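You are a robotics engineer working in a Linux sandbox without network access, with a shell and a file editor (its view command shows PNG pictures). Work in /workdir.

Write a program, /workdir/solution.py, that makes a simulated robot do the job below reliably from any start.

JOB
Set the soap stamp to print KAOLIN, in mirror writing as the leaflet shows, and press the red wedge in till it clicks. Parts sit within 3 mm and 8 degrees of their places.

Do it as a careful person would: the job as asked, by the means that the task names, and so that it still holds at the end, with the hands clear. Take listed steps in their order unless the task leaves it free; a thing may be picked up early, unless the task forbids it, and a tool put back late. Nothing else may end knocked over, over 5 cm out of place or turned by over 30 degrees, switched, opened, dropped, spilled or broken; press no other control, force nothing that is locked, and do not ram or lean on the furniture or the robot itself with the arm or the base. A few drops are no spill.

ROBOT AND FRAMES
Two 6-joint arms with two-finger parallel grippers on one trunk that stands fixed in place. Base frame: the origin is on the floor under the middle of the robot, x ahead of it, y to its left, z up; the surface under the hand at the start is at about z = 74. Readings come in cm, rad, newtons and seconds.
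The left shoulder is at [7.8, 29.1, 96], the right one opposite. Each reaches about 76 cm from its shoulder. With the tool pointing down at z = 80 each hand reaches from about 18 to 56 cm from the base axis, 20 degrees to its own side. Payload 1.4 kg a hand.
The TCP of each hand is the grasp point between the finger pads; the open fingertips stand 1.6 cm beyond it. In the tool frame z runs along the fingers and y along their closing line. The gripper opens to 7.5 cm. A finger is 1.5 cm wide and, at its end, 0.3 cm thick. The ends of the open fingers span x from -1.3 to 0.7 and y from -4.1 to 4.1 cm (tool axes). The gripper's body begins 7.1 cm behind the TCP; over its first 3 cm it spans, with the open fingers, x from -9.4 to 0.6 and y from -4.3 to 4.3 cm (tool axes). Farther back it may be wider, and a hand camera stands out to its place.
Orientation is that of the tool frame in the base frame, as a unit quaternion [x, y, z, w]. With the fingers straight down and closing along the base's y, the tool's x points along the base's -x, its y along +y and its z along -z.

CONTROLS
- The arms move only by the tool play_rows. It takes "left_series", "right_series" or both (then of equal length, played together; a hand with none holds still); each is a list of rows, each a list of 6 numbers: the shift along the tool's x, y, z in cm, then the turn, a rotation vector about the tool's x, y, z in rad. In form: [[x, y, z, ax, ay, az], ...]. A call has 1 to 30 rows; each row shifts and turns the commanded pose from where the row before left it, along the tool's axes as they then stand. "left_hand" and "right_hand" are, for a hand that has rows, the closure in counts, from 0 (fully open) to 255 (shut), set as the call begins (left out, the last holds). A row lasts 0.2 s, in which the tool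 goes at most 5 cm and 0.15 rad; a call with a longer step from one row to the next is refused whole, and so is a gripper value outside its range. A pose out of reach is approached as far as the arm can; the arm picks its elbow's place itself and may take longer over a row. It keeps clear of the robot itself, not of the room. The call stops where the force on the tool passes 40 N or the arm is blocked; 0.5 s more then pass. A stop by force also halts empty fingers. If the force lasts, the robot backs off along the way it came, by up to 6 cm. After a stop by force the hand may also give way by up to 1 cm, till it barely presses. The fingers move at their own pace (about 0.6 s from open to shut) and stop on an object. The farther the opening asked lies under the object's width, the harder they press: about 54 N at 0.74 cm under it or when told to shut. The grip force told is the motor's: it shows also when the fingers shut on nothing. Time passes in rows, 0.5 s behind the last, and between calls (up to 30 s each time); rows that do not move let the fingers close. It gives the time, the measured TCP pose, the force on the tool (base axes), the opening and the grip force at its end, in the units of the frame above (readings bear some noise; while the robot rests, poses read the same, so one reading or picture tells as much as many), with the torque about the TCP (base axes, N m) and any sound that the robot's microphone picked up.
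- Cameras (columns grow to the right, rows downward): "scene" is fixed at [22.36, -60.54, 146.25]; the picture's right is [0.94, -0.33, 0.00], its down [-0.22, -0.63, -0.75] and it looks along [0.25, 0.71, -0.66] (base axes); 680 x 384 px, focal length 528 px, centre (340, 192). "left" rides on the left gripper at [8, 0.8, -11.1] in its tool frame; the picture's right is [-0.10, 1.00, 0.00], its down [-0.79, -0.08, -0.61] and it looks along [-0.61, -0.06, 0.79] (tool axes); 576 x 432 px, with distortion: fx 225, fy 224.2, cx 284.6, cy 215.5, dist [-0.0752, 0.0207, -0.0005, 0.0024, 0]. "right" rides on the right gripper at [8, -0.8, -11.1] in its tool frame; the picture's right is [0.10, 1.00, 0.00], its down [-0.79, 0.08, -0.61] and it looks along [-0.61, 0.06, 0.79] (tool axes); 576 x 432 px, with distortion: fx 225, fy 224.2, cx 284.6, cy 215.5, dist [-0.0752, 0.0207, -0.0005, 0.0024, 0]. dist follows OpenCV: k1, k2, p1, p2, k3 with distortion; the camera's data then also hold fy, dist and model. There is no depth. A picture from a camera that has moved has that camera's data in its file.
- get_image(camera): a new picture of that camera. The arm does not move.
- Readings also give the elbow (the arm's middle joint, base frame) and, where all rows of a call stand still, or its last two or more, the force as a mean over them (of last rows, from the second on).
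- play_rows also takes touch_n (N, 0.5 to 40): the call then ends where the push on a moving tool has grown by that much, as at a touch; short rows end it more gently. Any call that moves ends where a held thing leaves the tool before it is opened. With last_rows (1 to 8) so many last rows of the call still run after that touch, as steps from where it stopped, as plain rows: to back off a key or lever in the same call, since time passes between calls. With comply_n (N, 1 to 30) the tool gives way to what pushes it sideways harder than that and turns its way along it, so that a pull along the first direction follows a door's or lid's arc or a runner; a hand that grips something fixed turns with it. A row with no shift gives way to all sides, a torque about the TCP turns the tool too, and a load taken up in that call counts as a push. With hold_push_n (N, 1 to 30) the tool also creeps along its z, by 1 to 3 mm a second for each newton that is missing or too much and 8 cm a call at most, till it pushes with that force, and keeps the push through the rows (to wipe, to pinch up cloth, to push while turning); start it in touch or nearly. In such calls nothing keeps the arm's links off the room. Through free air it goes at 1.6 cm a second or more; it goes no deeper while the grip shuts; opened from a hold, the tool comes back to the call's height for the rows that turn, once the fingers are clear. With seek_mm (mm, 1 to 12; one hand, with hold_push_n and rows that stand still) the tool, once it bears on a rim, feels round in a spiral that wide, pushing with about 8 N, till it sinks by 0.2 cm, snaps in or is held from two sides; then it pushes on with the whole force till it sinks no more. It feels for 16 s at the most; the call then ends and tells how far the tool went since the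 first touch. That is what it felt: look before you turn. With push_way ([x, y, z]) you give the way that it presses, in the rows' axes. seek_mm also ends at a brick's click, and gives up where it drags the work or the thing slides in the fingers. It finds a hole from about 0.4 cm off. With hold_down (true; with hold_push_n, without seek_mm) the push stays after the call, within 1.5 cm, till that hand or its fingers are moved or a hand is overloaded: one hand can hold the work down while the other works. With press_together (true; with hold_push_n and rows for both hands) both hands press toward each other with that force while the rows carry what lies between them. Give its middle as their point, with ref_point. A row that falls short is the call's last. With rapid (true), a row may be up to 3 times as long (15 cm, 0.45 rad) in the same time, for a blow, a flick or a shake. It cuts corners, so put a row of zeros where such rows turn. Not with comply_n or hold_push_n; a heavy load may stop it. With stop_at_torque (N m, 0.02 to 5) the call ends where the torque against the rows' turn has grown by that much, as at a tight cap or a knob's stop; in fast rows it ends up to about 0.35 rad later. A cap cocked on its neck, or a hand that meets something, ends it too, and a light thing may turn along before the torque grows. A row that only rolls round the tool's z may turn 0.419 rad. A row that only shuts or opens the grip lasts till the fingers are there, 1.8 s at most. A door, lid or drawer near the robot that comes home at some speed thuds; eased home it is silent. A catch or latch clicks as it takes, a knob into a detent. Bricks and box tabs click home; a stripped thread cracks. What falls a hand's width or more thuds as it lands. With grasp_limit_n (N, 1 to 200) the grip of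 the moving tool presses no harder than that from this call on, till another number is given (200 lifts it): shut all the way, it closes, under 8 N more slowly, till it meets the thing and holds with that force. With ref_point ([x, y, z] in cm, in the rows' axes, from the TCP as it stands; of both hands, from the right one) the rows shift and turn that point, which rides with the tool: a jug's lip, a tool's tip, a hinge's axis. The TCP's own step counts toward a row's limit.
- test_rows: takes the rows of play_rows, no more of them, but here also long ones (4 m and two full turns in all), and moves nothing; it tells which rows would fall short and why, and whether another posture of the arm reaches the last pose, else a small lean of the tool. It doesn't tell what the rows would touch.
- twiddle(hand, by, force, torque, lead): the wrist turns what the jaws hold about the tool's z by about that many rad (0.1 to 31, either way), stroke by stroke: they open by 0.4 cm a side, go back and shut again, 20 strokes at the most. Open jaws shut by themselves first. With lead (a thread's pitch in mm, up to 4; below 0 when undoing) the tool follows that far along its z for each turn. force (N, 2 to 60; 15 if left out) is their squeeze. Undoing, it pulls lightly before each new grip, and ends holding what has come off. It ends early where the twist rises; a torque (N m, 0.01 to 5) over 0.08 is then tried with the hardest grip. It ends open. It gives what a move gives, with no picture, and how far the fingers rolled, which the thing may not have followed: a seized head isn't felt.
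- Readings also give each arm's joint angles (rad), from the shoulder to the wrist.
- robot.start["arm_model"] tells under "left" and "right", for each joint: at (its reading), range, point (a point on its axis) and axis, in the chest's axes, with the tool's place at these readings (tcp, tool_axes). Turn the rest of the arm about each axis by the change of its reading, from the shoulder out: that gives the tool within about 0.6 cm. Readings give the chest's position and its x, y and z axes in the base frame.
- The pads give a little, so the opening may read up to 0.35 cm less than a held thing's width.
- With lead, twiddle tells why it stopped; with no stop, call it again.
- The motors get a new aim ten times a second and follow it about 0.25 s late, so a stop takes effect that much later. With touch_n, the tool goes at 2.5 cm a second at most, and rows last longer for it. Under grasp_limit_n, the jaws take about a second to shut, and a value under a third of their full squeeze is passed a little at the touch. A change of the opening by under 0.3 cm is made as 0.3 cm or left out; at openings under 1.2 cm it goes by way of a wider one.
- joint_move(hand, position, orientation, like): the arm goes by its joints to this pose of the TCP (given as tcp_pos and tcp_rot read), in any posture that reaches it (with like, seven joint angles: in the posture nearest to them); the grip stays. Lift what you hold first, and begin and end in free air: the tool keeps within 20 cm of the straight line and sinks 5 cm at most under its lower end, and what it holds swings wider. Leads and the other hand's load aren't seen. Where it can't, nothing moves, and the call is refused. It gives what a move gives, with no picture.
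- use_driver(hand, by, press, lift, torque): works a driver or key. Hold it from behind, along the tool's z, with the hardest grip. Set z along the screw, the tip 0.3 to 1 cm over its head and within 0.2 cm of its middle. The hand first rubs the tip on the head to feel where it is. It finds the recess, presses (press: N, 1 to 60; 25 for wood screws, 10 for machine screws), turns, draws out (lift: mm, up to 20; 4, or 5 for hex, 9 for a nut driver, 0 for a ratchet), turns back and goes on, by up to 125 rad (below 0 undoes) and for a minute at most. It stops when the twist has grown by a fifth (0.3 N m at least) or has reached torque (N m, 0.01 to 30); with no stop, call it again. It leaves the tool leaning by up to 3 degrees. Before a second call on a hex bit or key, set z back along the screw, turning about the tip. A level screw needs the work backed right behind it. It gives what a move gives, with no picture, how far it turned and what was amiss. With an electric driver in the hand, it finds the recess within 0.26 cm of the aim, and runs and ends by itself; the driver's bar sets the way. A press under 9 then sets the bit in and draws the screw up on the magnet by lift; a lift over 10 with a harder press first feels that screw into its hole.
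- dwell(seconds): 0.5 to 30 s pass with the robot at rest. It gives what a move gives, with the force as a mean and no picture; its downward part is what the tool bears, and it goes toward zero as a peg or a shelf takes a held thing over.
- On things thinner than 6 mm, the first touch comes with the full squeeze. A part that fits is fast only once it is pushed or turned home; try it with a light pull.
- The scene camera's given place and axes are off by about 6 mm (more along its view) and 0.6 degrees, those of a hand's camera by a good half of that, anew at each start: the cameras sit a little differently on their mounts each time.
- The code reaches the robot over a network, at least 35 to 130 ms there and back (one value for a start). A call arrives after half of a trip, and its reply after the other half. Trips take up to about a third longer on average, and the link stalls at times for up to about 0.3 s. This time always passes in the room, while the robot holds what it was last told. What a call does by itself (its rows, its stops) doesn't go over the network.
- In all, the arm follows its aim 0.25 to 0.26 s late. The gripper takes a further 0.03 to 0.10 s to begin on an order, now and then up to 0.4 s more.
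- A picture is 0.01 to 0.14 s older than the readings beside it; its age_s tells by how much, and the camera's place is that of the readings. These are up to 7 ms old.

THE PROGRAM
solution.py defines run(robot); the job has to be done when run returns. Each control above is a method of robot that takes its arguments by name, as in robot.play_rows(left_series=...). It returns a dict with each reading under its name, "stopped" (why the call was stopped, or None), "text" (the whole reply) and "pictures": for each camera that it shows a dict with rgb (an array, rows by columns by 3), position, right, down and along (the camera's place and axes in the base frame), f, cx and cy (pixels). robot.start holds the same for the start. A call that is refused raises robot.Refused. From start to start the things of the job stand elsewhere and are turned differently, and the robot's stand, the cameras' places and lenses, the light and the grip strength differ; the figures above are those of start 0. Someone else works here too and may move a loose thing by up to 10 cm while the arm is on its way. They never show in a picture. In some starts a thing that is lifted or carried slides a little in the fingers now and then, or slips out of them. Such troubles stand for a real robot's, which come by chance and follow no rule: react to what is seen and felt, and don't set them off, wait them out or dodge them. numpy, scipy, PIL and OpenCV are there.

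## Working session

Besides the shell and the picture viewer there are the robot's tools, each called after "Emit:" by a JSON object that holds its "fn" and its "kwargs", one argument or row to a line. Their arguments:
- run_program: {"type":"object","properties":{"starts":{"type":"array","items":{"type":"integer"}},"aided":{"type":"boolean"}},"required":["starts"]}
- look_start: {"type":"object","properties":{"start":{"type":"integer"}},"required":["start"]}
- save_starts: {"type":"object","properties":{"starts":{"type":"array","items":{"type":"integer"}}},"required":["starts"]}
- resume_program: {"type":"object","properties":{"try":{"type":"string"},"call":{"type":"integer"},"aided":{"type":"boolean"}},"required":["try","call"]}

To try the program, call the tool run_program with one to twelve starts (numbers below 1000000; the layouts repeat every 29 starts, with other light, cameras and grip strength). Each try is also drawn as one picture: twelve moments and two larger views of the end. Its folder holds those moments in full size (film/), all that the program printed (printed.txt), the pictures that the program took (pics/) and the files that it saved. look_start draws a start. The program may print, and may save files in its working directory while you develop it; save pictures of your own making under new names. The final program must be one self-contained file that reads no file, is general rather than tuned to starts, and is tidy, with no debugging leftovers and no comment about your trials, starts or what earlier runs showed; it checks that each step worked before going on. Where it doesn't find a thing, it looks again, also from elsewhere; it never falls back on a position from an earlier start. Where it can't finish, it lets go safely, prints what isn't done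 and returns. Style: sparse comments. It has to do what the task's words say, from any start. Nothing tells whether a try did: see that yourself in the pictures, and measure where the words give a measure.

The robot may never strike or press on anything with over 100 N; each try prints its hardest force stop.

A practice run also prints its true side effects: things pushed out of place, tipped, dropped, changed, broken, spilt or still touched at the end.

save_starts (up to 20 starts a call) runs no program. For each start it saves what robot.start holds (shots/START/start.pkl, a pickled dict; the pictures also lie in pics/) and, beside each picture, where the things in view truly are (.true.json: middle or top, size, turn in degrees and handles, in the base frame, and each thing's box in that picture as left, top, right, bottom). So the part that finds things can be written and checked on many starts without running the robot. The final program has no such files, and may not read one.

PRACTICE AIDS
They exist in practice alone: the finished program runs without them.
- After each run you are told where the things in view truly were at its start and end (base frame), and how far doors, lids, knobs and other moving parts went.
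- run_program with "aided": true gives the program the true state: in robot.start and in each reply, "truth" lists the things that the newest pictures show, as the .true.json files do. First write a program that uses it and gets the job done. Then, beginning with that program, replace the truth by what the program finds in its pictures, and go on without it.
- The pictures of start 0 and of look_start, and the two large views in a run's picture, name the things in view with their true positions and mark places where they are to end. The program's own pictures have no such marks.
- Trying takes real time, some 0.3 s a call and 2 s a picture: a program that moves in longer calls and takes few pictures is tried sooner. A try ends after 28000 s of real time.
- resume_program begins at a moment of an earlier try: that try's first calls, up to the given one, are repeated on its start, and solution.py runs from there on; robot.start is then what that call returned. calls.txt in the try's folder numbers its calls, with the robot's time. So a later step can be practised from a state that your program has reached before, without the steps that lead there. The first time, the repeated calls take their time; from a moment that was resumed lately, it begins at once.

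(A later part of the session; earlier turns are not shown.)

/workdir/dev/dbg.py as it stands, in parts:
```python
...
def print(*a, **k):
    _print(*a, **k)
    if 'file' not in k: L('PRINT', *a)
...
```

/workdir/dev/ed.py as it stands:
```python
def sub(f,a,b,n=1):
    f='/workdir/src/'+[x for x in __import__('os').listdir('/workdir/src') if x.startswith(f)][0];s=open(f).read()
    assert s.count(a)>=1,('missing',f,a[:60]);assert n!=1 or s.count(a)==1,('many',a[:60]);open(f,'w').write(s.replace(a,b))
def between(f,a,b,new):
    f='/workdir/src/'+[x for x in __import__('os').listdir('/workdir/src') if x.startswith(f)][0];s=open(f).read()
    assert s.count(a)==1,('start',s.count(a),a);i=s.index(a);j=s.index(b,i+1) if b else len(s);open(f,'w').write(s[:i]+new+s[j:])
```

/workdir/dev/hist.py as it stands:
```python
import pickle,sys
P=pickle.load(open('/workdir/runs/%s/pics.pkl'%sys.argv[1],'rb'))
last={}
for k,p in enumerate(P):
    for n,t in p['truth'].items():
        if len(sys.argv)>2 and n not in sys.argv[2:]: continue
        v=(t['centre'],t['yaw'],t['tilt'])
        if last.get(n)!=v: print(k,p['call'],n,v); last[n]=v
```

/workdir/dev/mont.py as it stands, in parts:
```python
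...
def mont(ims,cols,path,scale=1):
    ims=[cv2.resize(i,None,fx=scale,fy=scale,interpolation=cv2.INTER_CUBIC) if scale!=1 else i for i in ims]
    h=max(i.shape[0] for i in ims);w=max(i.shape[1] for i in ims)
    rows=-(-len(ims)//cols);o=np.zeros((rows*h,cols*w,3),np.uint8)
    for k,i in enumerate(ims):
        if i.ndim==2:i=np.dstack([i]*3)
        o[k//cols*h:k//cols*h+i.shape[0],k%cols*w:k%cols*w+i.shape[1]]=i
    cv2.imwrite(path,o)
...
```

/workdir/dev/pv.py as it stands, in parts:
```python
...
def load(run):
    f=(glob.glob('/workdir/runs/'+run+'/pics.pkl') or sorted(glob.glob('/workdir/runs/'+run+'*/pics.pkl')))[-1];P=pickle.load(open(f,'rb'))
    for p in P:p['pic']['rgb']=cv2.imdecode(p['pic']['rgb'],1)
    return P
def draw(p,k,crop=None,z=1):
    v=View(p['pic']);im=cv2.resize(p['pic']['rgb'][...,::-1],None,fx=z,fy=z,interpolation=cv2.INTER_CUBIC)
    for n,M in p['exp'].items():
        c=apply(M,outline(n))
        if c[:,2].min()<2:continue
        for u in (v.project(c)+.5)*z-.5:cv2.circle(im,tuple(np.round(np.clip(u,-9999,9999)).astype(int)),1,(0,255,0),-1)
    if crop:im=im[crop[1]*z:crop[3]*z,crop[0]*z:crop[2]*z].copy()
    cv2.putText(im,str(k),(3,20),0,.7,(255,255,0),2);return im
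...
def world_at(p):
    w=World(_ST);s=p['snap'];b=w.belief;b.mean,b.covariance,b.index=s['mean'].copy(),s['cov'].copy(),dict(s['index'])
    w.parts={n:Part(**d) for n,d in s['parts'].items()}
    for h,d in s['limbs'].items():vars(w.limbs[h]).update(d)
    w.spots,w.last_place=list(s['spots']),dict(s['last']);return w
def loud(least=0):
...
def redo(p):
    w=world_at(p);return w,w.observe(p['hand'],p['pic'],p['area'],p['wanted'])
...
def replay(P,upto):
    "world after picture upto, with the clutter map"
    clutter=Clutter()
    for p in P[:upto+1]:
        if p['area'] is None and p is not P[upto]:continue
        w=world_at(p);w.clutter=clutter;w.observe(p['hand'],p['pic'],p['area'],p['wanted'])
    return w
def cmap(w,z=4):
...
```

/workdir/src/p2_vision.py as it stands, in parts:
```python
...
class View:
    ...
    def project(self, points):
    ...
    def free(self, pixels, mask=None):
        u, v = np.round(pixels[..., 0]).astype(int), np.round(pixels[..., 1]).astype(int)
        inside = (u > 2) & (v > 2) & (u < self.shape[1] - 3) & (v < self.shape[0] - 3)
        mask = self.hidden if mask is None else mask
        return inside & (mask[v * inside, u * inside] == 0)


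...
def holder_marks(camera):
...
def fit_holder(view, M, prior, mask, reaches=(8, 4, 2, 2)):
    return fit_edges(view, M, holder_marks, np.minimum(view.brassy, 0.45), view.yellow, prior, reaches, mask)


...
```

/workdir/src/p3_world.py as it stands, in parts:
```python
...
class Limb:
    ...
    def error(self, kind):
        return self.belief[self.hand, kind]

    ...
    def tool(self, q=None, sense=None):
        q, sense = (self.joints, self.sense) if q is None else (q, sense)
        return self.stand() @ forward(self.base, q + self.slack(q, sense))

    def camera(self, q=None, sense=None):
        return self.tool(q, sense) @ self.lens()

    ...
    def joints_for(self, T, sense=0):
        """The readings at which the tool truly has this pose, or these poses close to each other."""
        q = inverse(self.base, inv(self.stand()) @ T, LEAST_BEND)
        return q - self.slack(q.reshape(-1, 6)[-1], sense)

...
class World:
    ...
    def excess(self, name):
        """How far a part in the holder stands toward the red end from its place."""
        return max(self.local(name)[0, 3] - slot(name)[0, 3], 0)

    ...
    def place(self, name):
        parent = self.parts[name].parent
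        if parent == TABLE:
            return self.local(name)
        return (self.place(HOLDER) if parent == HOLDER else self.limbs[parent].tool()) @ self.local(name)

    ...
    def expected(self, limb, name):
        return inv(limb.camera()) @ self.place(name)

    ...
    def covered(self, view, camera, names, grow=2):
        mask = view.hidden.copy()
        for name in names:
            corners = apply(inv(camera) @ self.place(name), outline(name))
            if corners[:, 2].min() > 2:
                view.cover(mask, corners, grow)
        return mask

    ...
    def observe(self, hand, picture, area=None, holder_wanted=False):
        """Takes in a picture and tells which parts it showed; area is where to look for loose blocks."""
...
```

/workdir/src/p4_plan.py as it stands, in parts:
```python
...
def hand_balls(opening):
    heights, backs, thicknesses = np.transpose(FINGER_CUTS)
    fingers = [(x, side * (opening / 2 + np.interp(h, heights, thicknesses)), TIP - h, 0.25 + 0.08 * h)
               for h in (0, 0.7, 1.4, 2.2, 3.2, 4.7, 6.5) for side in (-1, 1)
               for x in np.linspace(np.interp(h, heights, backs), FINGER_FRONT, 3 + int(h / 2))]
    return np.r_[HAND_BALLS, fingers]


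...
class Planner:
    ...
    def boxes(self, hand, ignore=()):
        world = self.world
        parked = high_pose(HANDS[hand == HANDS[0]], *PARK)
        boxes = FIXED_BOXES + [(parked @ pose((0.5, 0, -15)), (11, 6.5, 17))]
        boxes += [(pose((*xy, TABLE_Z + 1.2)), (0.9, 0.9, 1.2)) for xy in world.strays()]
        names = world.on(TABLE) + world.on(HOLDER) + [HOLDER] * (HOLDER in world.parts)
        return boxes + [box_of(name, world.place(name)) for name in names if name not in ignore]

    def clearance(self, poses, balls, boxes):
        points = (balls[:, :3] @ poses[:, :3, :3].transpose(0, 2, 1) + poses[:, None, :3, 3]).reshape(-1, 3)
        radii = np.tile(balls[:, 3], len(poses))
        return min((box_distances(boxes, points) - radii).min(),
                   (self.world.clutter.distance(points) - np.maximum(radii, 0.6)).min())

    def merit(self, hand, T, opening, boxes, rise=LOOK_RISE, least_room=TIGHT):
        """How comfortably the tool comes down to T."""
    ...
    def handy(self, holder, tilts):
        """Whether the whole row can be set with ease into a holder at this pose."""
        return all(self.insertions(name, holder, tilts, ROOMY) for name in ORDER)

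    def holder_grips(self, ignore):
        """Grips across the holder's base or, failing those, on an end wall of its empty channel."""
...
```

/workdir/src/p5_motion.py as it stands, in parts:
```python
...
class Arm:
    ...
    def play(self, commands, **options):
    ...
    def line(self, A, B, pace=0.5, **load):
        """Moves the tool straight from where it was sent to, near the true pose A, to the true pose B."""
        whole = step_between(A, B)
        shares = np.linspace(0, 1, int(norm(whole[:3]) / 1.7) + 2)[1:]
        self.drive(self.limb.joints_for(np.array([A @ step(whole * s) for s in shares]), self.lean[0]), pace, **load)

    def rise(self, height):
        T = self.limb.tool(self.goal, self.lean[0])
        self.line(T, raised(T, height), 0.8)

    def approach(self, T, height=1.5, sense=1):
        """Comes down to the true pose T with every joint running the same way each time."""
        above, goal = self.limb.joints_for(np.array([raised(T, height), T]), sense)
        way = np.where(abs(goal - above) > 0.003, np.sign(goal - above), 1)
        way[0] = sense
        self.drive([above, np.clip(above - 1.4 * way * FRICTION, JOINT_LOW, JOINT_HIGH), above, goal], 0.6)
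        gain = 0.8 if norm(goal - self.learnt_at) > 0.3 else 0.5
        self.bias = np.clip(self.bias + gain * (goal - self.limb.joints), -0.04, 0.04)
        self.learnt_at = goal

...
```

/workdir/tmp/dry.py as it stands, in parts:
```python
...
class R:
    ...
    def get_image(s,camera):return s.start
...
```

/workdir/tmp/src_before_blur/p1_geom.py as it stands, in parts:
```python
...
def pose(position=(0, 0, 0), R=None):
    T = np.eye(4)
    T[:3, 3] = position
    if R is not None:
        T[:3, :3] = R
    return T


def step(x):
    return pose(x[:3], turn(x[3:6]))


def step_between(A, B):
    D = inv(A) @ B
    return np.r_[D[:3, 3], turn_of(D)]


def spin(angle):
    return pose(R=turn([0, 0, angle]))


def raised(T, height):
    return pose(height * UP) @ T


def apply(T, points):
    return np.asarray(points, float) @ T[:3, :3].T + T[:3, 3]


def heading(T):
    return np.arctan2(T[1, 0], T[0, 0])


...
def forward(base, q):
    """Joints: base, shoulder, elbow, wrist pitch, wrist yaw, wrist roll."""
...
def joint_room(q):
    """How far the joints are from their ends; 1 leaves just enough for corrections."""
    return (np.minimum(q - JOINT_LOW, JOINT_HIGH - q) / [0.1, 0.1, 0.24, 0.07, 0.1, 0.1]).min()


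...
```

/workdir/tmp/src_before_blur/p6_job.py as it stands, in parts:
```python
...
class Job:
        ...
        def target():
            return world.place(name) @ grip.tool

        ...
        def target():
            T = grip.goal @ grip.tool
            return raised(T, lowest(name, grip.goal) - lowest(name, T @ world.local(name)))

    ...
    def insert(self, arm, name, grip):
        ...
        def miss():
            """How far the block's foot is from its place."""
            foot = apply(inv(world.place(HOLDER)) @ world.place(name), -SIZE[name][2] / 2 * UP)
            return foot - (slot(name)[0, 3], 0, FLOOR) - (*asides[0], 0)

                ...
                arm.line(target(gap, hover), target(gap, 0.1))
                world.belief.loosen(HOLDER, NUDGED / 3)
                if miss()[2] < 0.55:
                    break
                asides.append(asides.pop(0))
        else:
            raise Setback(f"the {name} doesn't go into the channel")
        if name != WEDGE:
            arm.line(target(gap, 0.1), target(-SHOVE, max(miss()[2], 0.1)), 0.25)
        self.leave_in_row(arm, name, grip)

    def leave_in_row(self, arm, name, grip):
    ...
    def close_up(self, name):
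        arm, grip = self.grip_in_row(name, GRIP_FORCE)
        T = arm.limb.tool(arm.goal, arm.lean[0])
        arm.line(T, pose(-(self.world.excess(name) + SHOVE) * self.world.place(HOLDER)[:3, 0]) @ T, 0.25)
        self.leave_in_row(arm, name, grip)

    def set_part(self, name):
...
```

Emit:
{"fn": "resume_program", "kwargs": {
  "try": "040_start89",
  "call": 61,
  "aided": true
}}

```text
start 89: the program ran to its end; ended at 143 s after 4 calls; force stops 0; side effects: st i is still touched; picture: runs/041_start89/film.png
truly, at the start (base frame, cm): stamp holder middle [36.2, -4.4, 75.8], turned 89.0 degrees; letter n block middle [43.7, 2.6, 75.2], turned -163.0 degrees; letter i block middle [49.0, 10.4, 75.2], turned -178.0 degrees; letter l block middle [52.5, 6.7, 75.2], turned 159.0 degrees; letter o block middle [51.7, -15.3, 75.2], turned -46.0 degrees; letter a block middle [56.5, 10.1, 75.2], turned 170.0 degrees; letter k block middle [53.8, 2.4, 75.2], turned -110.0 degrees; lock wedge middle [61.5, 5.3, 75.0], turned 66.0 degrees; mould tube middle [53.3, -26.0, 80.0], turned -90.0 degrees; letter t block middle [43.3, 15.0, 75.2], turned -90.0 degrees; letter e block middle [49.8, -8.0, 75.2], turned -90.0 degrees; silicone end plug middle [47.8, -35.0, 75.0], turned -90.0 degrees; battery pack middle [47.3, 33.0, 76.2], turned -90.0 degrees; flower screen middle [56.8, -35.0, 75.1], turned -90.0 degrees; pull rod middle [66.3, -36.0, 83.0], turned -90.0 degrees; kaolin dose jar middle [56.3, 31.5, 76.7], turned -90.0 degrees
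truly, at the end (base frame, cm): stamp holder middle [36.2, -4.4, 75.8], turned 89.0 degrees; letter n block middle [36.2, -8.5, 78.0], turned 90.0 degrees; letter i block middle [36.2, -7.4, 78.1], turned 90.0 degrees; letter l block middle [52.5, 6.7, 75.2], turned 159.0 degrees; letter o block middle [51.7, -15.3, 75.2], turned -46.0 degrees; letter a block middle [56.5, 10.1, 75.2], turned 170.0 degrees; letter k block middle [53.8, 2.4, 75.2], turned -110.0 degrees; lock wedge middle [61.5, 5.3, 75.0], turned 66.0 degrees; letter e block middle [49.8, -8.0, 75.2], turned -90.0 degrees; letter t block middle [43.3, 15.0, 75.2], turned -90.0 degrees; mould tube middle [53.3, -26.0, 80.0], turned -90.0 degrees; silicone end plug middle [47.8, -35.0, 75.0], turned -90.0 degrees; flower screen middle [56.8, -35.0, 75.1], turned -90.0 degrees; column mould base middle [54.8, -50.0, 82.5], turned -90.0 degrees; battery pack middle [47.3, 33.0, 76.2], turned -90.0 degrees; pull rod middle [66.3, -36.0, 83.0], turned -90.0 degrees
{'left_tcp_pos': [36.33, -5.98, 79.7], 'left_tcp_rot': [0.694, 0.708, -0.099, 0.084], 'left_wrist_force': [-3.0, 4.2, 0.0], 'left_mean force': [-1.96, 4.07, -0.3], 'left_torque': [-0.03, -0.02, -0.03], 'left_gripper_width': 1.93, 'left_grasp_force': 19.3, 'left_elbow': [20.48, 13.1, 112.9]}
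[('letter n block', [36.2, -8.5, 78.0], 90.0, 3), ('letter i block', [36.2, -7.4, 78.1], 90.0, 3)]
[('letter n block', [36.2, -8.5, 78.0], 90.0, 3), ('letter i block', [36.2, -7.4, 78.1], 90.0, 3)]
```

Emit:
{"fn": "resume_program", "kwargs": {
  "try": "040_start89",
  "call": 62,
  "aided": true
}}

```text
start 89: the program ran to its end; ended at 144 s after 4 calls; force stops 0; side effects: none; picture: runs/042_start89/film.png
truly, at the start (base frame, cm): stamp holder middle [36.2, -4.4, 75.8], turned 89.0 degrees; letter n block middle [43.7, 2.6, 75.2], turned -163.0 degrees; letter i block middle [49.0, 10.4, 75.2], turned -178.0 degrees; letter l block middle [52.5, 6.7, 75.2], turned 159.0 degrees; letter o block middle [51.7, -15.3, 75.2], turned -46.0 degrees; letter a block middle [56.5, 10.1, 75.2], turned 170.0 degrees; letter k block middle [53.8, 2.4, 75.2], turned -110.0 degrees; lock wedge middle [61.5, 5.3, 75.0], turned 66.0 degrees; mould tube middle [53.3, -26.0, 80.0], turned -90.0 degrees; letter t block middle [43.3, 15.0, 75.2], turned -90.0 degrees; letter e block middle [49.8, -8.0, 75.2], turned -90.0 degrees; silicone end plug middle [47.8, -35.0, 75.0], turned -90.0 degrees; battery pack middle [47.3, 33.0, 76.2], turned -90.0 degrees; flower screen middle [56.8, -35.0, 75.1], turned -90.0 degrees; pull rod middle [66.3, -36.0, 83.0], turned -90.0 degrees; kaolin dose jar middle [56.3, 31.5, 76.7], turned -90.0 degrees
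truly, at the end (base frame, cm): stamp holder middle [36.2, -4.4, 75.8], turned 89.0 degrees; letter n block middle [36.2, -8.5, 77.9], turned 90.0 degrees; letter i block middle [36.2, -5.6, 77.2], turned -90.0 degrees; letter l block middle [52.5, 6.7, 75.2], turned 159.0 degrees; letter o block middle [51.7, -15.3, 75.2], turned -46.0 degrees; letter a block middle [56.5, 10.1, 75.2], turned 170.0 degrees; letter k block middle [53.8, 2.4, 75.2], turned -110.0 degrees; lock wedge middle [61.5, 5.3, 75.0], turned 66.0 degrees; letter e block middle [49.8, -8.0, 75.2], turned -90.0 degrees; letter t block middle [43.3, 15.0, 75.2], turned -90.0 degrees; mould tube middle [53.3, -26.0, 80.0], turned -90.0 degrees; silicone end plug middle [47.8, -35.0, 75.0], turned -90.0 degrees; flower screen middle [56.8, -35.0, 75.1], turned -90.0 degrees; column mould base middle [54.8, -50.0, 82.5], turned -90.0 degrees; battery pack middle [47.3, 33.0, 76.2], turned -90.0 degrees; pull rod middle [66.3, -36.0, 83.0], turned -90.0 degrees
{'left_tcp_pos': [36.39, -6.07, 79.78], 'left_tcp_rot': [0.695, 0.707, -0.1, 0.086], 'left_wrist_force': [-2.8, 3.4, 0.2], 'left_mean force': [-1.89, 3.46, -0.01], 'left_torque': [0.0, -0.02, -0.02], 'left_gripper_width': 3.33, 'left_grasp_force': 0.0, 'left_elbow': [20.48, 13.1, 112.9]}
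[('letter n block', [36.2, -8.5, 77.9], 90.0, 0), ('letter i block', [36.2, -5.6, 77.2], -90.0, 90)]
[('letter n block', [36.2, -8.5, 77.9], 90.0, 0), ('letter i block', [36.2, -5.6, 77.2], -90.0, 90)]
```

```bash
cd /workdir && grep -n -A34 "PLAN N.*straight" runs/040_start98/log.txt | cut -c1-190 | tail -27; python3 dev/hist.py 040_start98 N holder
```

```text
49-  175   line [0. 0. 5.] err [ 0.04  0.13 -0.03] F [-0.1, 0.5, -2.1]
50-  181   approach [ 0.03  0.05 -0.17] bias [-3 -8 -7  4 -3 -4]
51-  181   pic 19 l Nh N:0.11 h:0.06  grip [-0.01  0.03 -0.18] rel [0.61 0.02 3.38] [-0.  0.  0.] TRUE [0.63 0.06 3.5 ] yaw 0 tilt 1
52-  185   approach [-0.15  0.2  -0.08] bias [ -6  -6 -12   6  -4  -8]
53-  185   pic 20 l Nh N:0.12 h:0.05  grip [-0.02  0.03 -0.59] rel [ 0.48 -0.18  1.13] [-0.  0. -0.] TRUE [ 0.57 -0.16  1.2 ] yaw 0 tilt 0
54-  190   approach [-0.03  0.03 -0.08] bias [ -7  -7 -12   6  -4  -8]
55-  190   pic 21 l Nh N:0.12 h:0.06  grip [-0.04  0.05 -0.78] rel [ 0.58 -0.06  1.1 ] [-0.  0.  0.] TRUE [ 0.65 -0.04  1.2 ] yaw 0 tilt 1
56-  191   line [-0.  -0.  -1.1] err [-0.02  0.1  -0.07] F [0.0, 0.0, 1.2]
57-  194   line [ 0.3  1.3 -0. ] err [-0.03 -0.36  0.36] F [0.7, -1.0, -1.4]
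58-  198   line [0. 0. 5.] err [ 0.23 -0.25  0.69] F [-0.1, -0.4, -2.4]
59-  198   pic 22 l h h:0.00 
60-  198   seated N False [0. 0.] TRUE [ 1.65  0.05 -0.5 ] yaw 0 tilt 90
61-  198  inspect [32.64 15.23] (24, None)
62-  207   approach [ 0.01 -0.04  0.11] bias [ -6  -4 -13   7  -4  -8]
63-  207   pic 23 l h h:0.00 
64-  207   seated N False [0. 0.] TRUE [ 1.65  0.05 -0.5 ] yaw 0 tilt 90
65-  207  inspect [32.61 15.2 ] (24, 0)
66-  214   approach [-0.04 -0.16  0.02] bias [ -2  -3 -12   8  -4  -6]
67-  214   pic 24 l h h:0.00 
68-  214   seated N False [0. 0.] TRUE [ 1.65  0.05 -0.5 ] yaw 0 tilt 90
69-  214  inspect [32.61 15.19] (24, 1.5)
70-  228   approach [0.22 0.17 0.18] bias [ -4 -12   6   1 -11  -9]
71-  228   pic 25 r Th h:0.04 
72-  228   seated N False [0. 0.] TRUE [ 1.65  0.05 -0.5 ] yaw 0 tilt 90
73-  228  inspect [32.62 15.17] (24, -1.5)
74-  243   approach [ 0.02  0.13 -0.06] bias [-4 -8 -9  3 -2 -7]
75-  243   pic 26 l Th h:0.02 
0 0 holder ([52.0, 4.9, 75.8], -101.0, 0)
0 0 N ([41.8, -10.5, 75.2], 151.0, 0)
12 34 N ([40.0, 3.0, 80.0], -149.0, 0)
13 43 N ([40.0, 3.0, 75.2], -149.0, 0)
16 60 holder ([32.8, 15.0, 75.8], -101.0, 0)
19 72 N ([33.5, 18.3, 81.4], -101.0, 1)
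20 74 N ([33.3, 18.4, 79.1], -101.0, 0)
21 76 N ([33.4, 18.3, 79.1], -101.0, 1)
22 81 N ([33.3, 17.3, 77.4], 79.0, 90)
```

```bash
cd /workdir && sed -n 76,81p runs/040_start98/calls.txt; python3 dev/pv.py 040_start98 '[20,21,22,23]'
```

```text
76 189.6 s get_image
77 191.4 s play_rows
78 194.5 s play_rows
79 195.5 s play_rows
80 198.4 s play_rows
81 198.5 s get_image
```

View /workdir/tmp/a.png

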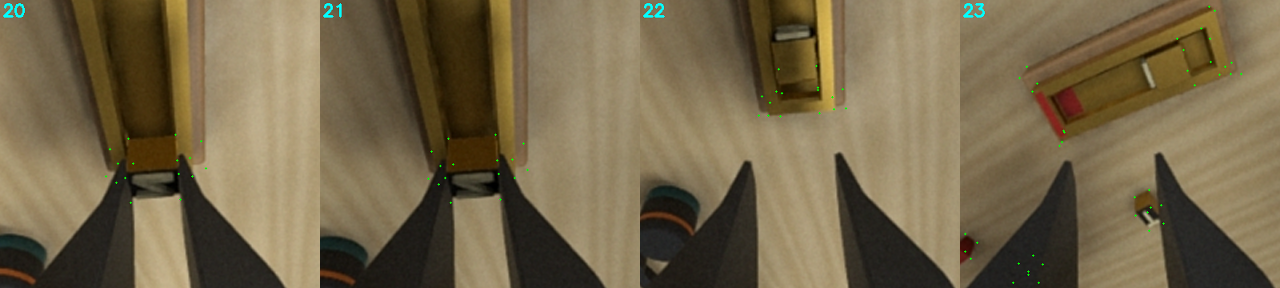

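Emit:
{"fn": "resume_program", "kwargs": {
  "try": "040_start98",
  "call": 78,
  "aided": true
}}

```text
start 98: the program ran to its end; ended at 197 s after 4 calls; force stops 0; side effects: st n is still touched; picture: runs/043_start98/film.png
truly, at the start (base frame, cm): stamp holder middle [52.0, 4.9, 75.8], turned -101.0 degrees; letter n block middle [41.8, -10.5, 75.2], turned 151.0 degrees; letter i block middle [50.3, -4.8, 75.2], turned -95.0 degrees; letter l block middle [44.3, -17.2, 75.2], turned -115.0 degrees; letter o block middle [34.4, -20.1, 75.2], turned -120.0 degrees; letter a block middle [43.4, -3.7, 75.2], turned 0.0 degrees; letter k block middle [55.4, -22.9, 75.2], turned -4.0 degrees; lock wedge middle [37.7, -6.9, 75.0], turned 3.0 degrees; letter t block middle [43.3, 10.0, 75.2], turned -90.0 degrees; letter e block middle [49.8, -13.0, 75.2], turned -90.0 degrees; mould tube middle [53.3, -31.0, 80.0], turned -90.0 degrees; battery pack middle [47.3, 28.0, 76.2], turned -90.0 degrees; silicone end plug middle [47.8, -40.0, 75.0], turned -90.0 degrees; kaolin dose jar middle [56.3, 26.5, 76.7], turned -90.0 degrees; clamp knob middle [47.3, 35.5, 75.0], turned -90.0 degrees; flower screen middle [56.8, -40.0, 75.1], turned -90.0 degrees
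truly, at the end (base frame, cm): stamp holder middle [32.8, 15.0, 75.8], turned -101.0 degrees; letter n block middle [33.6, 19.0, 78.4], turned -102.0 degrees; letter i block middle [50.3, -4.8, 75.2], turned -95.0 degrees; letter l block middle [44.3, -17.2, 75.2], turned -115.0 degrees; letter o block middle [34.4, -20.1, 75.2], turned -120.0 degrees; letter a block middle [43.4, -3.7, 75.2], turned 0.0 degrees; letter k block middle [55.4, -22.9, 75.2], turned -4.0 degrees; lock wedge middle [37.7, -6.9, 75.0], turned 3.0 degrees; letter t block middle [43.3, 10.0, 75.2], turned -90.0 degrees; battery pack middle [47.3, 28.0, 76.2], turned -90.0 degrees; kaolin dose jar middle [56.3, 26.5, 76.7], turned -90.0 degrees; holder arm middle [55.3, 38.3, 74.7], turned 180.0 degrees; silicone end plug middle [47.8, -40.0, 75.0], turned -90.0 degrees; oats dose jar middle [64.8, 26.5, 76.7], turned -90.0 degrees; mould tube middle [53.3, -31.0, 80.0], turned -90.0 degrees; letter e block middle [49.8, -13.0, 75.2], turned -90.0 degrees
{'left_tcp_pos': [33.73, 18.98, 79.99], 'left_tcp_rot': [-0.635, 0.769, 0.038, 0.067], 'left_wrist_force': [1.6, -1.3, -1.8], 'left_mean force': [1.64, -2.37, -1.98], 'left_torque': [0.03, -0.01, 0.0], 'left_gripper_width': 1.94, 'left_grasp_force': 22.5, 'left_elbow': [15.61, 26.79, 121.11]}
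[('letter n block', [33.6, 19.0, 78.4], -102.0, 2), ('letter i block', [50.3, -4.8, 75.2], -95.0, 0)]
[('letter n block', [33.6, 19.0, 78.4], -102.0, 2), ('letter i block', [50.3, -4.8, 75.2], -95.0, 0)]
```

```bash
cd /workdir && cat > tmp/e.py <<'E'
import sys;sys.path.insert(0,'dev')
from ed import *
sub('p5','''    def approach(self''','''    def relax(self):
        """Takes the push off whatever the hand bears on."""
        self.goal, self.lean = self.limb.joints, np.zeros(6)
        self.play([forward(self.limb.base, np.clip(self.goal + self.bias, JOINT_LOW, JOINT_HIGH))] * 3)

    def lower_to(self, height):
        """Brings a held block down till it stands, with the tool at about this height."""
        self.relax()
        self.rise(min(height - self.limb.tool()[2, 3], 0) - 0.1)
        self.relax()

    def approach(self''')
sub('p6','''            arm.line(target(gap, 0.1), target(-SHOVE, max(miss()[2], 0.1)), 0.25)
''','''            arm.line(target(gap, 0.1), target(-SHOVE, max(miss()[2], 0.1)), 0.25)
            arm.lower_to(target(0, 0)[2, 3])
''')
sub('p6','''        arm.line(T, pose(-(self.world.excess(name) + SHOVE) * self.world.place(HOLDER)[:3, 0]) @ T, 0.25)
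''','''        arm.line(T, pose(-(self.world.excess(name) + SHOVE) * self.world.place(HOLDER)[:3, 0]) @ T, 0.25)
        arm.lower_to(T[2, 3])
''')
E
python3 tmp/e.py; cat runs/040_start99/log.txt | head -24 | cut -c1-150; cat > tmp/b.py <<'E'
import sys;sys.path.insert(0,'dev')
from pv import *
P=load('040_start99');w=replay(P,len(P)-1);pl=Planner(w)
H=w.place(HOLDER);print(H[:3,3],np.degrees(heading(H)))
g=pl.holder_grips([HOLDER]);print([(x.hand,x.width,round(x.merit,1)) for x in g])
cv2.imwrite('tmp/a.png',np.hstack([cv2.resize(cmap(w),(594,432)),draw(P[-1],len(P)-1)]))
E
python3 tmp/b.py
```

```text
    0   pic 0 l KLOTw  
    5   pic 1 r   
   14   pic 2 l IKOTw  
   19   pic 3 l AIKNOTw  
   23   pic 4 l AELNh h:0.02 
   28   pic 5 l AEIKLNTh h:0.01 K:0.20 
   36   pic 6 r   
   39   pic 7 r   
   42   pic 8 r AEINOh h:0.08 
   46   pic 9 r h h:0.18 
   60   approach [-0.05  0.02 -0.14] bias [-2 -4  7 -9 -9 -4]
   60   pic 10 l   
   60  inspect [62.61  1.89] (28,)
   66   approach [ 0.    0.01 -0.22] bias [-2 -7  6 -7 -7 -4]
   66   pic 11 l AEh h:0.02! h:0.02 
   66 PRINT Setback: the holder has moved
   66 PRINT Setback: the N can't be gripped
   66 PRINT Setback: the N can't be gripped
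   66 PRINT Setback: the N can't be gripped
   66 PRINT Setback: the N can't be gripped
   66 PRINT Setback: the N can't be gripped
   66 PRINT Setback: the N can't be gripped
   66 PRINT Setback: the N can't be gripped
   66 PRINT Setback: the N can't be gripped
[63.638 -1.025 73.999] -98.48271556739246
[('left', np.float64(0.6600000000000001), np.float64(-1.6))]
```

View /workdir/tmp/a.png

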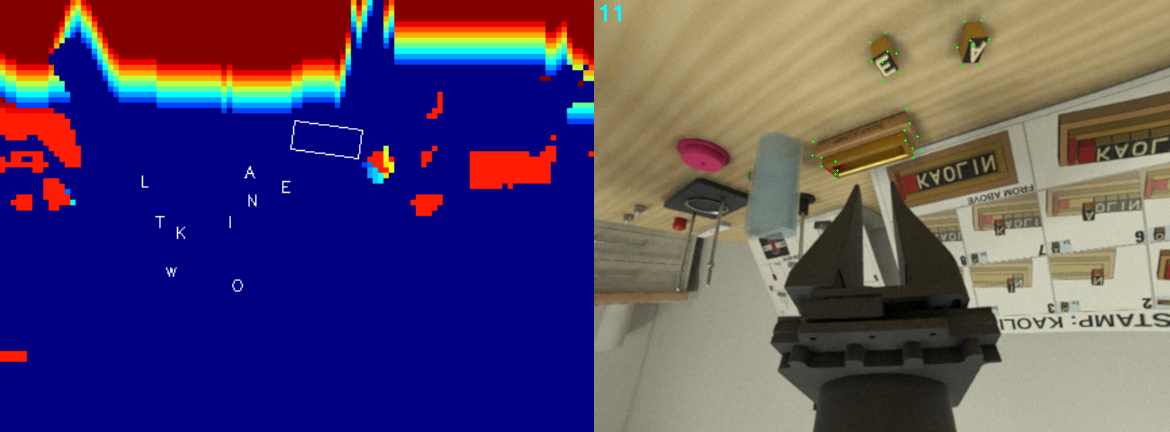

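```bash
cd /workdir && cat > tmp/b.py <<'E'
import sys;sys.path.insert(0,'dev')
from pv import *
P=load('040_start99');w=replay(P,len(P)-1);pl=Planner(w)
M=w.place(HOLDER);ignore=[HOLDER];boxes={h:pl.boxes(h,ignore) for h in HANDS}
grip=pl.holder_grips([HOLDER])[0];T=M@grip.tool;print(T.round(2),w.limbs['left'].joints_for(T))
body = np.array([(x, y, 1.3, 2.2) for x in np.linspace(-5.5, 5.5, 6) for y in (-1.5, 1.5)])
for x,y,yaw in [(42,0,0),(45,-3,0),(45,0,-20),(42,0,20),(36,3,0),(42,3,40),(48,0,0)]:
    goal=pose((x - M[0, 3], y - M[1, 3], 0)) @ M @ spin(deg(yaw))
    A, B = raised(M @ grip.tool, CARRY_RISE), raised(goal @ grip.tool, CARRY_RISE)
    path = np.array([A @ step(step_between(A, B) * share) for share in np.linspace(0, 1, 15)])
    print(x,y,yaw,pl.merit(grip.hand, goal @ grip.tool, grip.width + OPEN_BY, boxes[grip.hand], CARRY_RISE),joint_room(w.limbs[grip.hand].joints_for(path)),
      pl.clearance(path, hand_balls(round(grip.width, 1)), boxes[grip.hand]),pl.clearance(path @ inv(grip.tool), body, boxes[grip.hand]),pl.clearance(path[:1] @ inv(grip.tool), body, boxes[grip.hand]),pl.handy(goal,TILTS[1:4]))
E
python3 tmp/b.py
```

```text
[[-0.71  0.15  0.69 63.68]
 [ 0.11  0.99 -0.1   4.2 ]
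 [-0.69 -0.   -0.72 78.34]
 [ 0.    0.    0.    1.  ]] [-0.451  1.178  0.932  0.306 -0.202 -0.2  ]
42 0 0 2.6811345919540153 1.9896314462661617 5.552444251368002 -0.10171303446882707 0.4018561395543636 True
45 -3 0 2.6817245333633792 1.9896663705014292 5.552444251368002 -0.7278337542181432 0.4018561395543636 True
45 0 -20 2.6825937284706907 1.9896757614390008 5.552444251368002 -0.2294815036089921 0.4018561395543636 True
42 0 20 2.6759448049087076 1.9895921669225376 5.552444251368002 -0.13275064308079498 0.4018561395543636 True
36 3 0 2.4830683506142184 1.9895872451305883 3.1819415041702834 0.2512343317740964 0.4018561395543636 True
42 3 40 2.669109034592899 1.9895200986352288 5.552444251368002 0.1696534584594267 0.4018561395543636 True
48 0 0 2.682455984609974 1.9896777702770032 5.552444251368002 -0.0625380223544365 0.4018561395543636 True
```

```bash
cd /workdir && grep -n -A40 "PLAN wedge" runs/040_start96/log.txt | cut -c1-200 | sed -n 10,42p; python3 dev/hist.py 040_start96 holder wedge
```

```text
188-  432   approach [0.09 0.09 0.05] bias [-5 -5 -6  4 -6 -6]
189-  432   pic 55 l hw w:0.06 h:0.06  grip [0.   0.03 0.39] rel [0.14 0.04 3.62] [0. 0. 0.] TRUE [ 0.03 -0.01  3.65] yaw -1 tilt 0
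190-  432   seated K True [ 0.07 -0.  ] TRUE [-0.08  0.01  0.  ] yaw 0 tilt 0
191-  435   approach [ 0.07 -0.09  0.11] bias [-5 -6 -1  1 -5 -3]
192-  435   pic 56 l hw w:0.07 h:0.05  grip [0.02 0.05 2.82] rel [0.16 0.04 1.55] [0. 2. 0.] TRUE [ 0.03 -0.01  1.55] yaw 0 tilt 0
193-  435   seated K False [0.07 0.  ] TRUE [-0.08  0.01  0.  ] yaw 0 tilt 0
194-  437   line [-0.   0.  -1.4] err [ 0.01 -0.05 -0.03] F [0.2, 0.0, 2.5]
195-  440   line [0. 0. 5.] err [ 0.07 -0.05  0.07] F [0.4, 0.2, -0.7]
196-  446   approach [ 0.16 -0.03  0.12] bias [-5 -9  5 -3 -4 -4]
197-  446   pic 57 l h h:0.08 
198-  449   approach [-0.04 -0.1  -0.04] bias [ -5 -10   6  -3  -5  -6]
199-  449   pic 58 l h h:0.05 
200-  451   line [ 0.   0.  -1.6] err [-0.05  0.08 -0.07] F [-0.1, -0.8, 1.4]
201-  452   squeeze 1.9 51.1
202-  464   TEXT 223 play_rows ['heard: snap', 'stops so far: 1', 'stopped in row 3 (left hand): the arm was blocked (hand on something outside); the commanded pose is now the measured one']
203-  464 PRINT Setback: the left arm stopped: stopped in row 3 (left hand): the arm was blocked (hand on something outside); the commanded pose is now the measured one
204-  465   TEXT 224 play_rows ['stops so far: 1']
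205-  466   TEXT 225 play_rows ['stops so far: 1']
206-  468   TEXT 226 play_rows ['stops so far: 1']
207-  469   TEXT 227 play_rows ['stops so far: 1', 'stopped in row 3 (left hand): the held thing left the tool; the commanded pose is now the measured one']
208-  470   TEXT 228 joint_move ['stops so far: 1']
209-  470   pic 59 l   
210-  470  inspect [42.52  5.61] (24, None)
211-  472   TEXT 230 play_rows ['stops so far: 1']
212-  475   TEXT 231 play_rows ['stops so far: 1']
213-  475   approach [-0.12 -0.04 -0.08] bias [-3 -4 -5  6 -5 -3]
214-  475   pic 60 l E  
215-  475  inspect [42.53  5.61] (24, 0)
216-  481   TEXT 233 play_rows ['stops so far: 1']
217-  484   TEXT 234 play_rows ['stops so far: 1']
218-  484   approach [-0.05  0.13  0.02] bias [-4 -6 -2 -3 -5 -4]
219-  484   pic 61 l E  
0 0 holder ([43.5, 5.7, 75.8], -97.0, 0)
0 0 wedge ([33.8, 3.1, 75.0], -47.0, 0)
55 200 wedge ([43.0, 1.7, 81.4], -98.0, 0)
56 202 wedge ([43.0, 1.7, 79.3], -97.0, 0)
57 209 wedge ([43.0, 1.7, 77.9], -98.0, 0)
59 229 holder ([41.9, 4.5, 75.8], -96.0, 0)
59 229 wedge ([41.5, 0.5, 77.8], -96.0, 0)
```

```bash
cd /workdir && sed -n 211,215p runs/040_start96/calls.txt; cat > solution.py <<'E'
def run(robot):
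    s=robot.start
    print({k:v for k,v in s.items() if k.startswith('left_')})
    o=robot.get_image(camera='left')
    print([(t['name'],t['centre'],t['yaw'],t['tilt']) for t in o['truth'] if 'wedge' in t['name'] or 'letter k' in t['name']])
E
python3 dev/pv.py 040_start96 '[58,59,60,61,62,63]' full
```

```text
211 449.4 s get_image
212 451.0 s play_rows
213 452.2 s play_rows
214 453.4 s play_rows
215 454.5 s play_rows
```

Emit:
{"fn": "resume_program", "kwargs": {
  "try": "040_start96",
  "call": 222,
  "aided": true
}}

```text
start 96: the program ran to its end; ended at 463 s after 1 calls; force stops 0; side effects: st k is still touched; st wedge is still touched; picture: runs/044_start96/film.png
truly, at the start (base frame, cm): stamp holder middle [43.5, 5.7, 75.8], turned -97.0 degrees; letter n block middle [49.3, 15.4, 75.2], turned 141.0 degrees; letter i block middle [62.9, 8.8, 75.2], turned -124.0 degrees; letter l block middle [52.6, 3.1, 75.2], turned -25.0 degrees; letter o block middle [54.4, 23.9, 75.2], turned 134.0 degrees; letter a block middle [49.1, 19.1, 75.2], turned -177.0 degrees; letter k block middle [46.3, -5.5, 75.2], turned 9.0 degrees; lock wedge middle [33.8, 3.1, 75.0], turned -47.0 degrees; stand post middle [47.3, 52.5, 82.8], turned -90.0 degrees; letter e block middle [49.8, -3.0, 75.2], turned -90.0 degrees; clamp knob middle [47.3, 45.5, 75.0], turned -90.0 degrees; mould tube middle [53.3, -21.0, 80.0], turned -90.0 degrees; battery pack middle [47.3, 38.0, 76.2], turned -90.0 degrees; letter t block middle [43.3, 20.0, 75.2], turned -90.0 degrees; silicone end plug middle [47.8, -30.0, 75.0], turned -90.0 degrees; holder arm middle [55.3, 48.3, 74.7], turned -180.0 degrees
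truly, at the end (base frame, cm): stamp holder middle [43.5, 5.7, 75.8], turned -98.0 degrees; letter n block middle [44.0, 9.7, 77.9], turned -98.0 degrees; letter i block middle [43.9, 8.6, 77.9], turned 82.0 degrees; letter l block middle [43.7, 7.4, 77.9], turned -98.0 degrees; letter o block middle [43.6, 6.0, 77.9], turned 82.0 degrees; letter a block middle [43.3, 4.6, 77.9], turned -98.0 degrees; letter k block middle [43.2, 3.2, 77.9], turned -98.0 degrees; lock wedge middle [43.0, 1.7, 77.8], turned -98.0 degrees; letter e block middle [49.8, -3.0, 75.2], turned -90.0 degrees; letter t block middle [43.3, 20.0, 75.2], turned -90.0 degrees; mould tube middle [53.3, -21.0, 80.0], turned -90.0 degrees; silicone end plug middle [47.8, -30.0, 75.0], turned -90.0 degrees; flower screen middle [56.8, -30.0, 75.1], turned -90.0 degrees; column mould base middle [54.8, -45.0, 82.5], turned -90.0 degrees; battery pack middle [47.3, 38.0, 76.2], turned -90.0 degrees; kaolin dose jar middle [56.3, 36.5, 76.7], turned -90.0 degrees
{'left_tcp_pos': [42.11, 0.97, 78.64], 'left_tcp_rot': [0.748, 0.656, -0.072, 0.077], 'left_wrist_force': [0.4, -0.8, 28.0], 'left_torque': [0.06, 0.01, 0.02], 'left_gripper_width': 1.9, 'left_grasp_force': 50.8, 'left_joint angles': [0.696, 0.874, 0.0, 1.333, 0.803, 1.407, -0.993], 'left_elbow': [23.11, 15.71, 112.91]}
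[('letter k block', [43.2, 3.2, 77.9], -98.0, 1), ('lock wedge', [43.0, 1.7, 77.8], -98.0, 0)]
```

View /workdir/tmp/a.png

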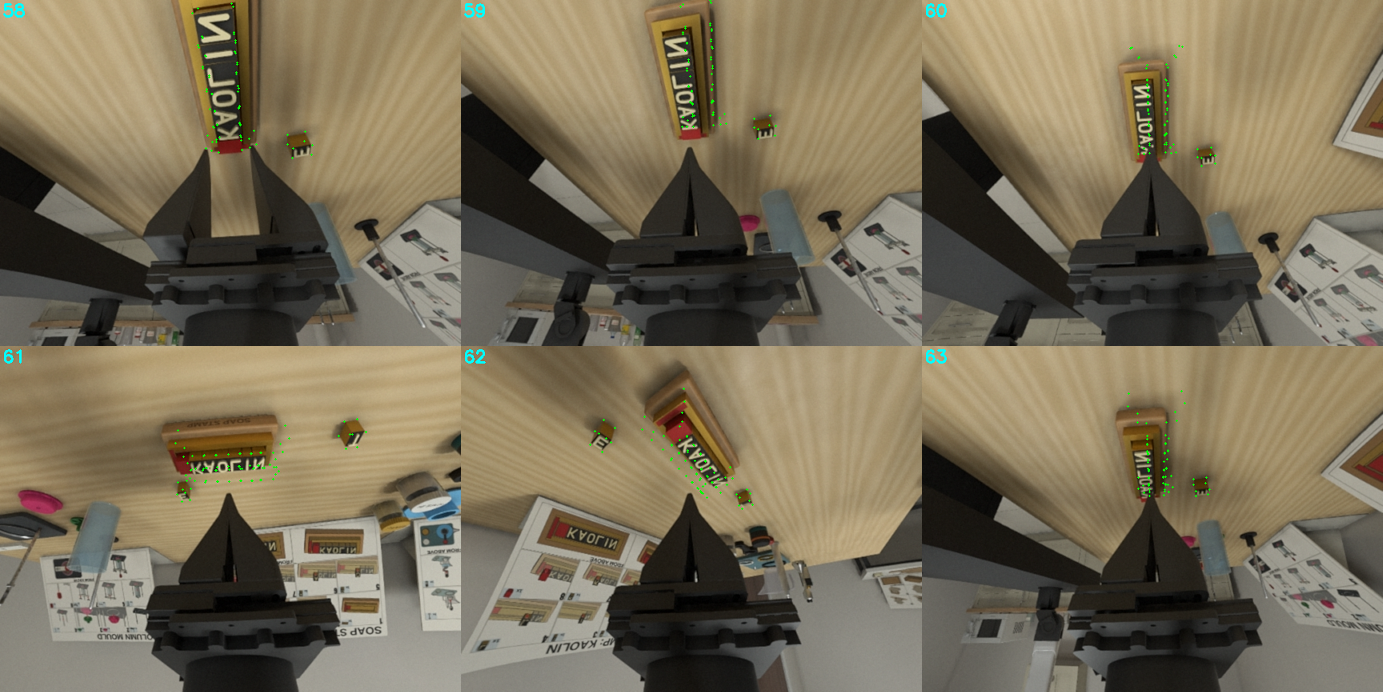

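```bash
cd /workdir && grep -A75 -m1 "PLAN L.*straight" runs/040_start95/log.txt | grep -v "seated\|track" | cut -c1-170 | sed -n 9,48p
```

```text
  208   approach [-0.03  0.11 -0.41] bias [ -6   0 -17  14  -8  -5]
  208   pic 25 l L L:0.07 h:0.03! h:0.03! h:0.03!  grip [-0.03  0.01  0.26]
  208  inspect [45.42  5.5 ] (28,)
  210   line [0. 0. 3.] err [-0.08  0.06  0.34] F [1.2, -0.7, -0.3]
  219   approach [-0.12 -0.05  0.15] bias [ -4   3 -18  11  -6  -3]
  219   pic 26 l KLTh L:0.06 h:0.00  grip [-0.03  0.01 -0.03] rel [ 2.99 -3.5  11.18] [-6.  6. 97.] TRUE [ 2.92 -3.79 11.4 ] yaw -84 tilt 8
  229   approach [ 0.12  0.02 -0.06] bias [ -4  -1 -12  10  -4  -5]
  229   pic 27 l L L:0.06 h:0.03! h:0.03! h:0.03!  grip [-0.04  0.02  0.09]
  233   approach [-0.18  0.08 -0.  ] bias [ -4   6 -25  17  -4  -5]
  233   pic 28 l Lh L:0.09 h:0.27  grip [-0.05  0.03  0.09] rel [ 0.75 -0.23  1.24] [ 0. -0. -0.] TRUE [ 0.44 -0.14  1.3 ] yaw -1 tilt 0
  238   approach [-0.02 -0.02 -0.03] bias [ -4   5 -24  17  -5  -5]
  238   pic 29 l L L:0.10  grip [-0.04  0.05  0.42]
  238  inspect [45.44  5.51] (28,)
  240   line [0. 0. 3.] err [-0.08  0.07  0.18] F [-0.3, 0.2, -1.3]
  249   approach [-0.08  0.03 -0.04] bias [ -5   2 -20  10  -7  -5]
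  249   pic 30 l KLTh L:0.06 h:0.00  grip [-0.05  0.03  0.06] rel [ 2.9  -3.54 10.99] [-7.  6. 97.] TRUE [ 2.84 -3.86 11.2 ] yaw -84 tilt 8
  260   approach [ 0.21 -0.05  0.07] bias [ -5  -2 -11   8  -4  -6]
  263   approach [-0.01  0.04 -0.09] bias [ -5  -3 -10   7  -4  -8]
  263   pic 31 l L L:0.10  grip [-0.05  0.03 -0.02]
  263  inspect [45.41  5.53] (28,)
  265   line [0. 0. 3.] err [-0.2   0.19 -0.07] F [-0.6, 0.2, -1.4]
  275   approach [-0.18 -0.05  0.01] bias [ -4  -1 -12   5  -9  -7]
  275   pic 32 l KLTh L:0.06 h:0.00  grip [-0.05  0.03 -0.19] rel [ 3.07 -3.6  11.04] [-6.  6. 97.] TRUE [ 2.98 -3.87 11.2 ] yaw -84 tilt 8
  285   approach [0.16 0.02 0.06] bias [ -5   0 -12   8  -7  -5]
  288   approach [-0.03 -0.03 -0.02] bias [ -5   0 -13   9  -6  -5]
  288   pic 33 l L L:0.10  grip [-0.05  0.04  0.01]
  288  inspect [45.4   5.53] (28,)
  290   line [0. 0. 3.] err [-0.3   0.11 -0.03] F [-0.2, -0.1, -2.1]
  300   approach [-0.17 -0.01 -0.02] bias [ -4   3 -19  11  -9  -2]
  300   pic 34 l KLTh L:0.06 h:0.00  grip [-0.05  0.04 -0.15] rel [ 2.99 -3.65 10.99] [-6.  6. 97.] TRUE [ 2.96 -4.01 11.2 ] yaw -84 tilt 8
  310   approach [ 0.11 -0.06 -0.1 ] bias [ -3   1 -17  14  -6  -1]
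  313   approach [ 0.01  0.07 -0.1 ] bias [ -3   1 -19  17  -5  -1]
  313   pic 35 l Lh L:0.10 h:0.30  grip [-0.05  0.04 -0.05] rel [ 0.63 -0.21  1.15] [-0.  0. -0.] TRUE [ 0.3  -0.13  1.3 ] yaw 0 tilt 1
  317   approach [-0.07  0.03  0.05] bias [ -3   2 -20  15  -4  -2]
  317   pic 36 l L L:0.10  grip [-0.04  0.06  0.47]
  317  inspect [45.41  5.54] (28,)
  319   line [0. 0. 3.] err [-0.28  0.11  0.06] F [0.1, 0.6, -2.4]
  329   approach [-0.11 -0.06  0.06] bias [ -2   0 -15   9  -7   0]
  329   pic 37 l KLTh L:0.06 h:0.00  grip [-0.04  0.04  0.02] rel [ 2.97 -3.56 11.08] [-7.  6. 96.] TRUE [ 2.92 -3.79 11.3 ] yaw -84 tilt 8
  339   approach [ 0.14  0.02 -0.03] bias [ -3   1 -17  13  -7  -3]
```

```bash
cd /workdir && cat > tmp/b.py <<'E'
import sys;sys.path.insert(0,'dev')
from pv import *
P=load('040_start95');loud(8)
for k in (25,26,27,28,29):
    print(k);w,s=redo(P[k]);l=w.limbs['left'];print(s,l.joints.round(2),(l.error('zero')*1e3).round(),(l.error('sag')*1e4).round(),l.error('mount').round(3))
o=[]
for k in (25,28,29):
    p=P[k];w=world_at(p);limb=w.limbs[p['hand']];w.observe(p['hand'],p['pic']);v=w.view;M=w.expected(limb,HOLDER)
    mask=w.covered(v,limb.camera(),w.on(HOLDER)+w.on(TABLE));f=fit_holder(v,M,HOLDER_PRIOR,mask);print(f.cost,f.total)
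    im=cv2.resize(p['pic']['rgb'][...,::-1],None,fx=2,fy=2,interpolation=cv2.INTER_CUBIC)
    for MM,c in((M,(0,255,0)),(f.pose,(255,0,255))):
        px=v.project(apply(MM,holder_marks(inv(MM)[:3,3])[:,0]))
        for u in px[v.free(px,mask)]:cv2.circle(im,tuple(np.round((u+.5)*2-.5).astype(int)),1,c,-1)
    o.append(im[0:520,350:800])
mont(o,3,'tmp/a.png')
E
python3 tmp/b.py
```

```text
25
    ['holder'] chi 63 [-1.632 -0.245  2.602 -0.021  0.047 -0.007] sd [3.563 0.302 0.772 0.077 0.615 0.031]
    ['holder'] chi 63 [-1.632 -0.245  2.602 -0.021  0.047 -0.007] sd [3.563 0.302 0.772 0.077 0.615 0.031]
    ['holder'] chi 56 [-1.632 -0.245  2.602 -0.021  0.047 -0.007] sd [3.592 0.542 0.773 0.077 0.615 0.068]
{'L'} [-0.49  0.92  1.08  1.2   0.35  1.83] [ -0.  -0.   4.  -1. -12. -68.] [ 0.  2. -0. 10. 24.  0.] [ 0.164 -0.001  0.19  -0.001  0.    -0.001]
26
{'T', 'K', 'holder', 'L'} [-0.57  0.62  1.28  1.02  0.01  0.05] [ -0.  -0.   4.  -2. -12. -68.] [ 0.  2. -0. 10. 23.  0.] [ 0.161 -0.006  0.189 -0.001  0.001 -0.001]
27
    ['holder'] chi 70 [-1.557 -0.257  2.657 -0.023  0.044 -0.008] sd [2.327 0.283 0.645 0.065 0.399 0.025]
    ['holder'] chi 70 [-1.557 -0.257  2.657 -0.023  0.044 -0.008] sd [2.327 0.283 0.645 0.065 0.399 0.025]
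    ['holder'] chi 61 [-1.557 -0.257  2.657 -0.023  0.044 -0.008] sd [2.37  0.532 0.645 0.065 0.399 0.065]
{'L'} [-0.49  0.91  1.08  1.21  0.35  1.83] [ -0.  -0.   4.  -2. -12. -68.] [ 0.  2. -0. 10. 23.  0.] [ 0.16  -0.005  0.189 -0.001  0.001 -0.001]
28
{'holder', 'L'} [-0.49  0.93  1.14  1.13  0.36  1.83] [ -0.  -0.   4.  -2. -12. -68.] [ 0.  2. -0.  9. 24.  0.] [ 0.163 -0.006  0.188 -0.002  0.    -0.001]
29
{'L'} [-0.49  0.95  1.11  1.15  0.36  1.82] [ -0.  -0.   4.  -2. -12. -68.] [ 0.  2. -0.  9. 24.  0.] [ 0.162 -0.006  0.189 -0.002  0.    -0.001]
    ['holder'] chi 63 [-1.632 -0.245  2.602 -0.021  0.047 -0.007] sd [3.563 0.302 0.772 0.077 0.615 0.031]
    ['holder'] chi 63 [-1.632 -0.245  2.602 -0.021  0.047 -0.007] sd [3.563 0.302 0.772 0.077 0.615 0.031]
    ['holder'] chi 56 [-1.632 -0.245  2.602 -0.021  0.047 -0.007] sd [3.592 0.542 0.773 0.077 0.615 0.068]
0.031746031746031744 63
0.27419354838709675 62
0.3846153846153846 65
```

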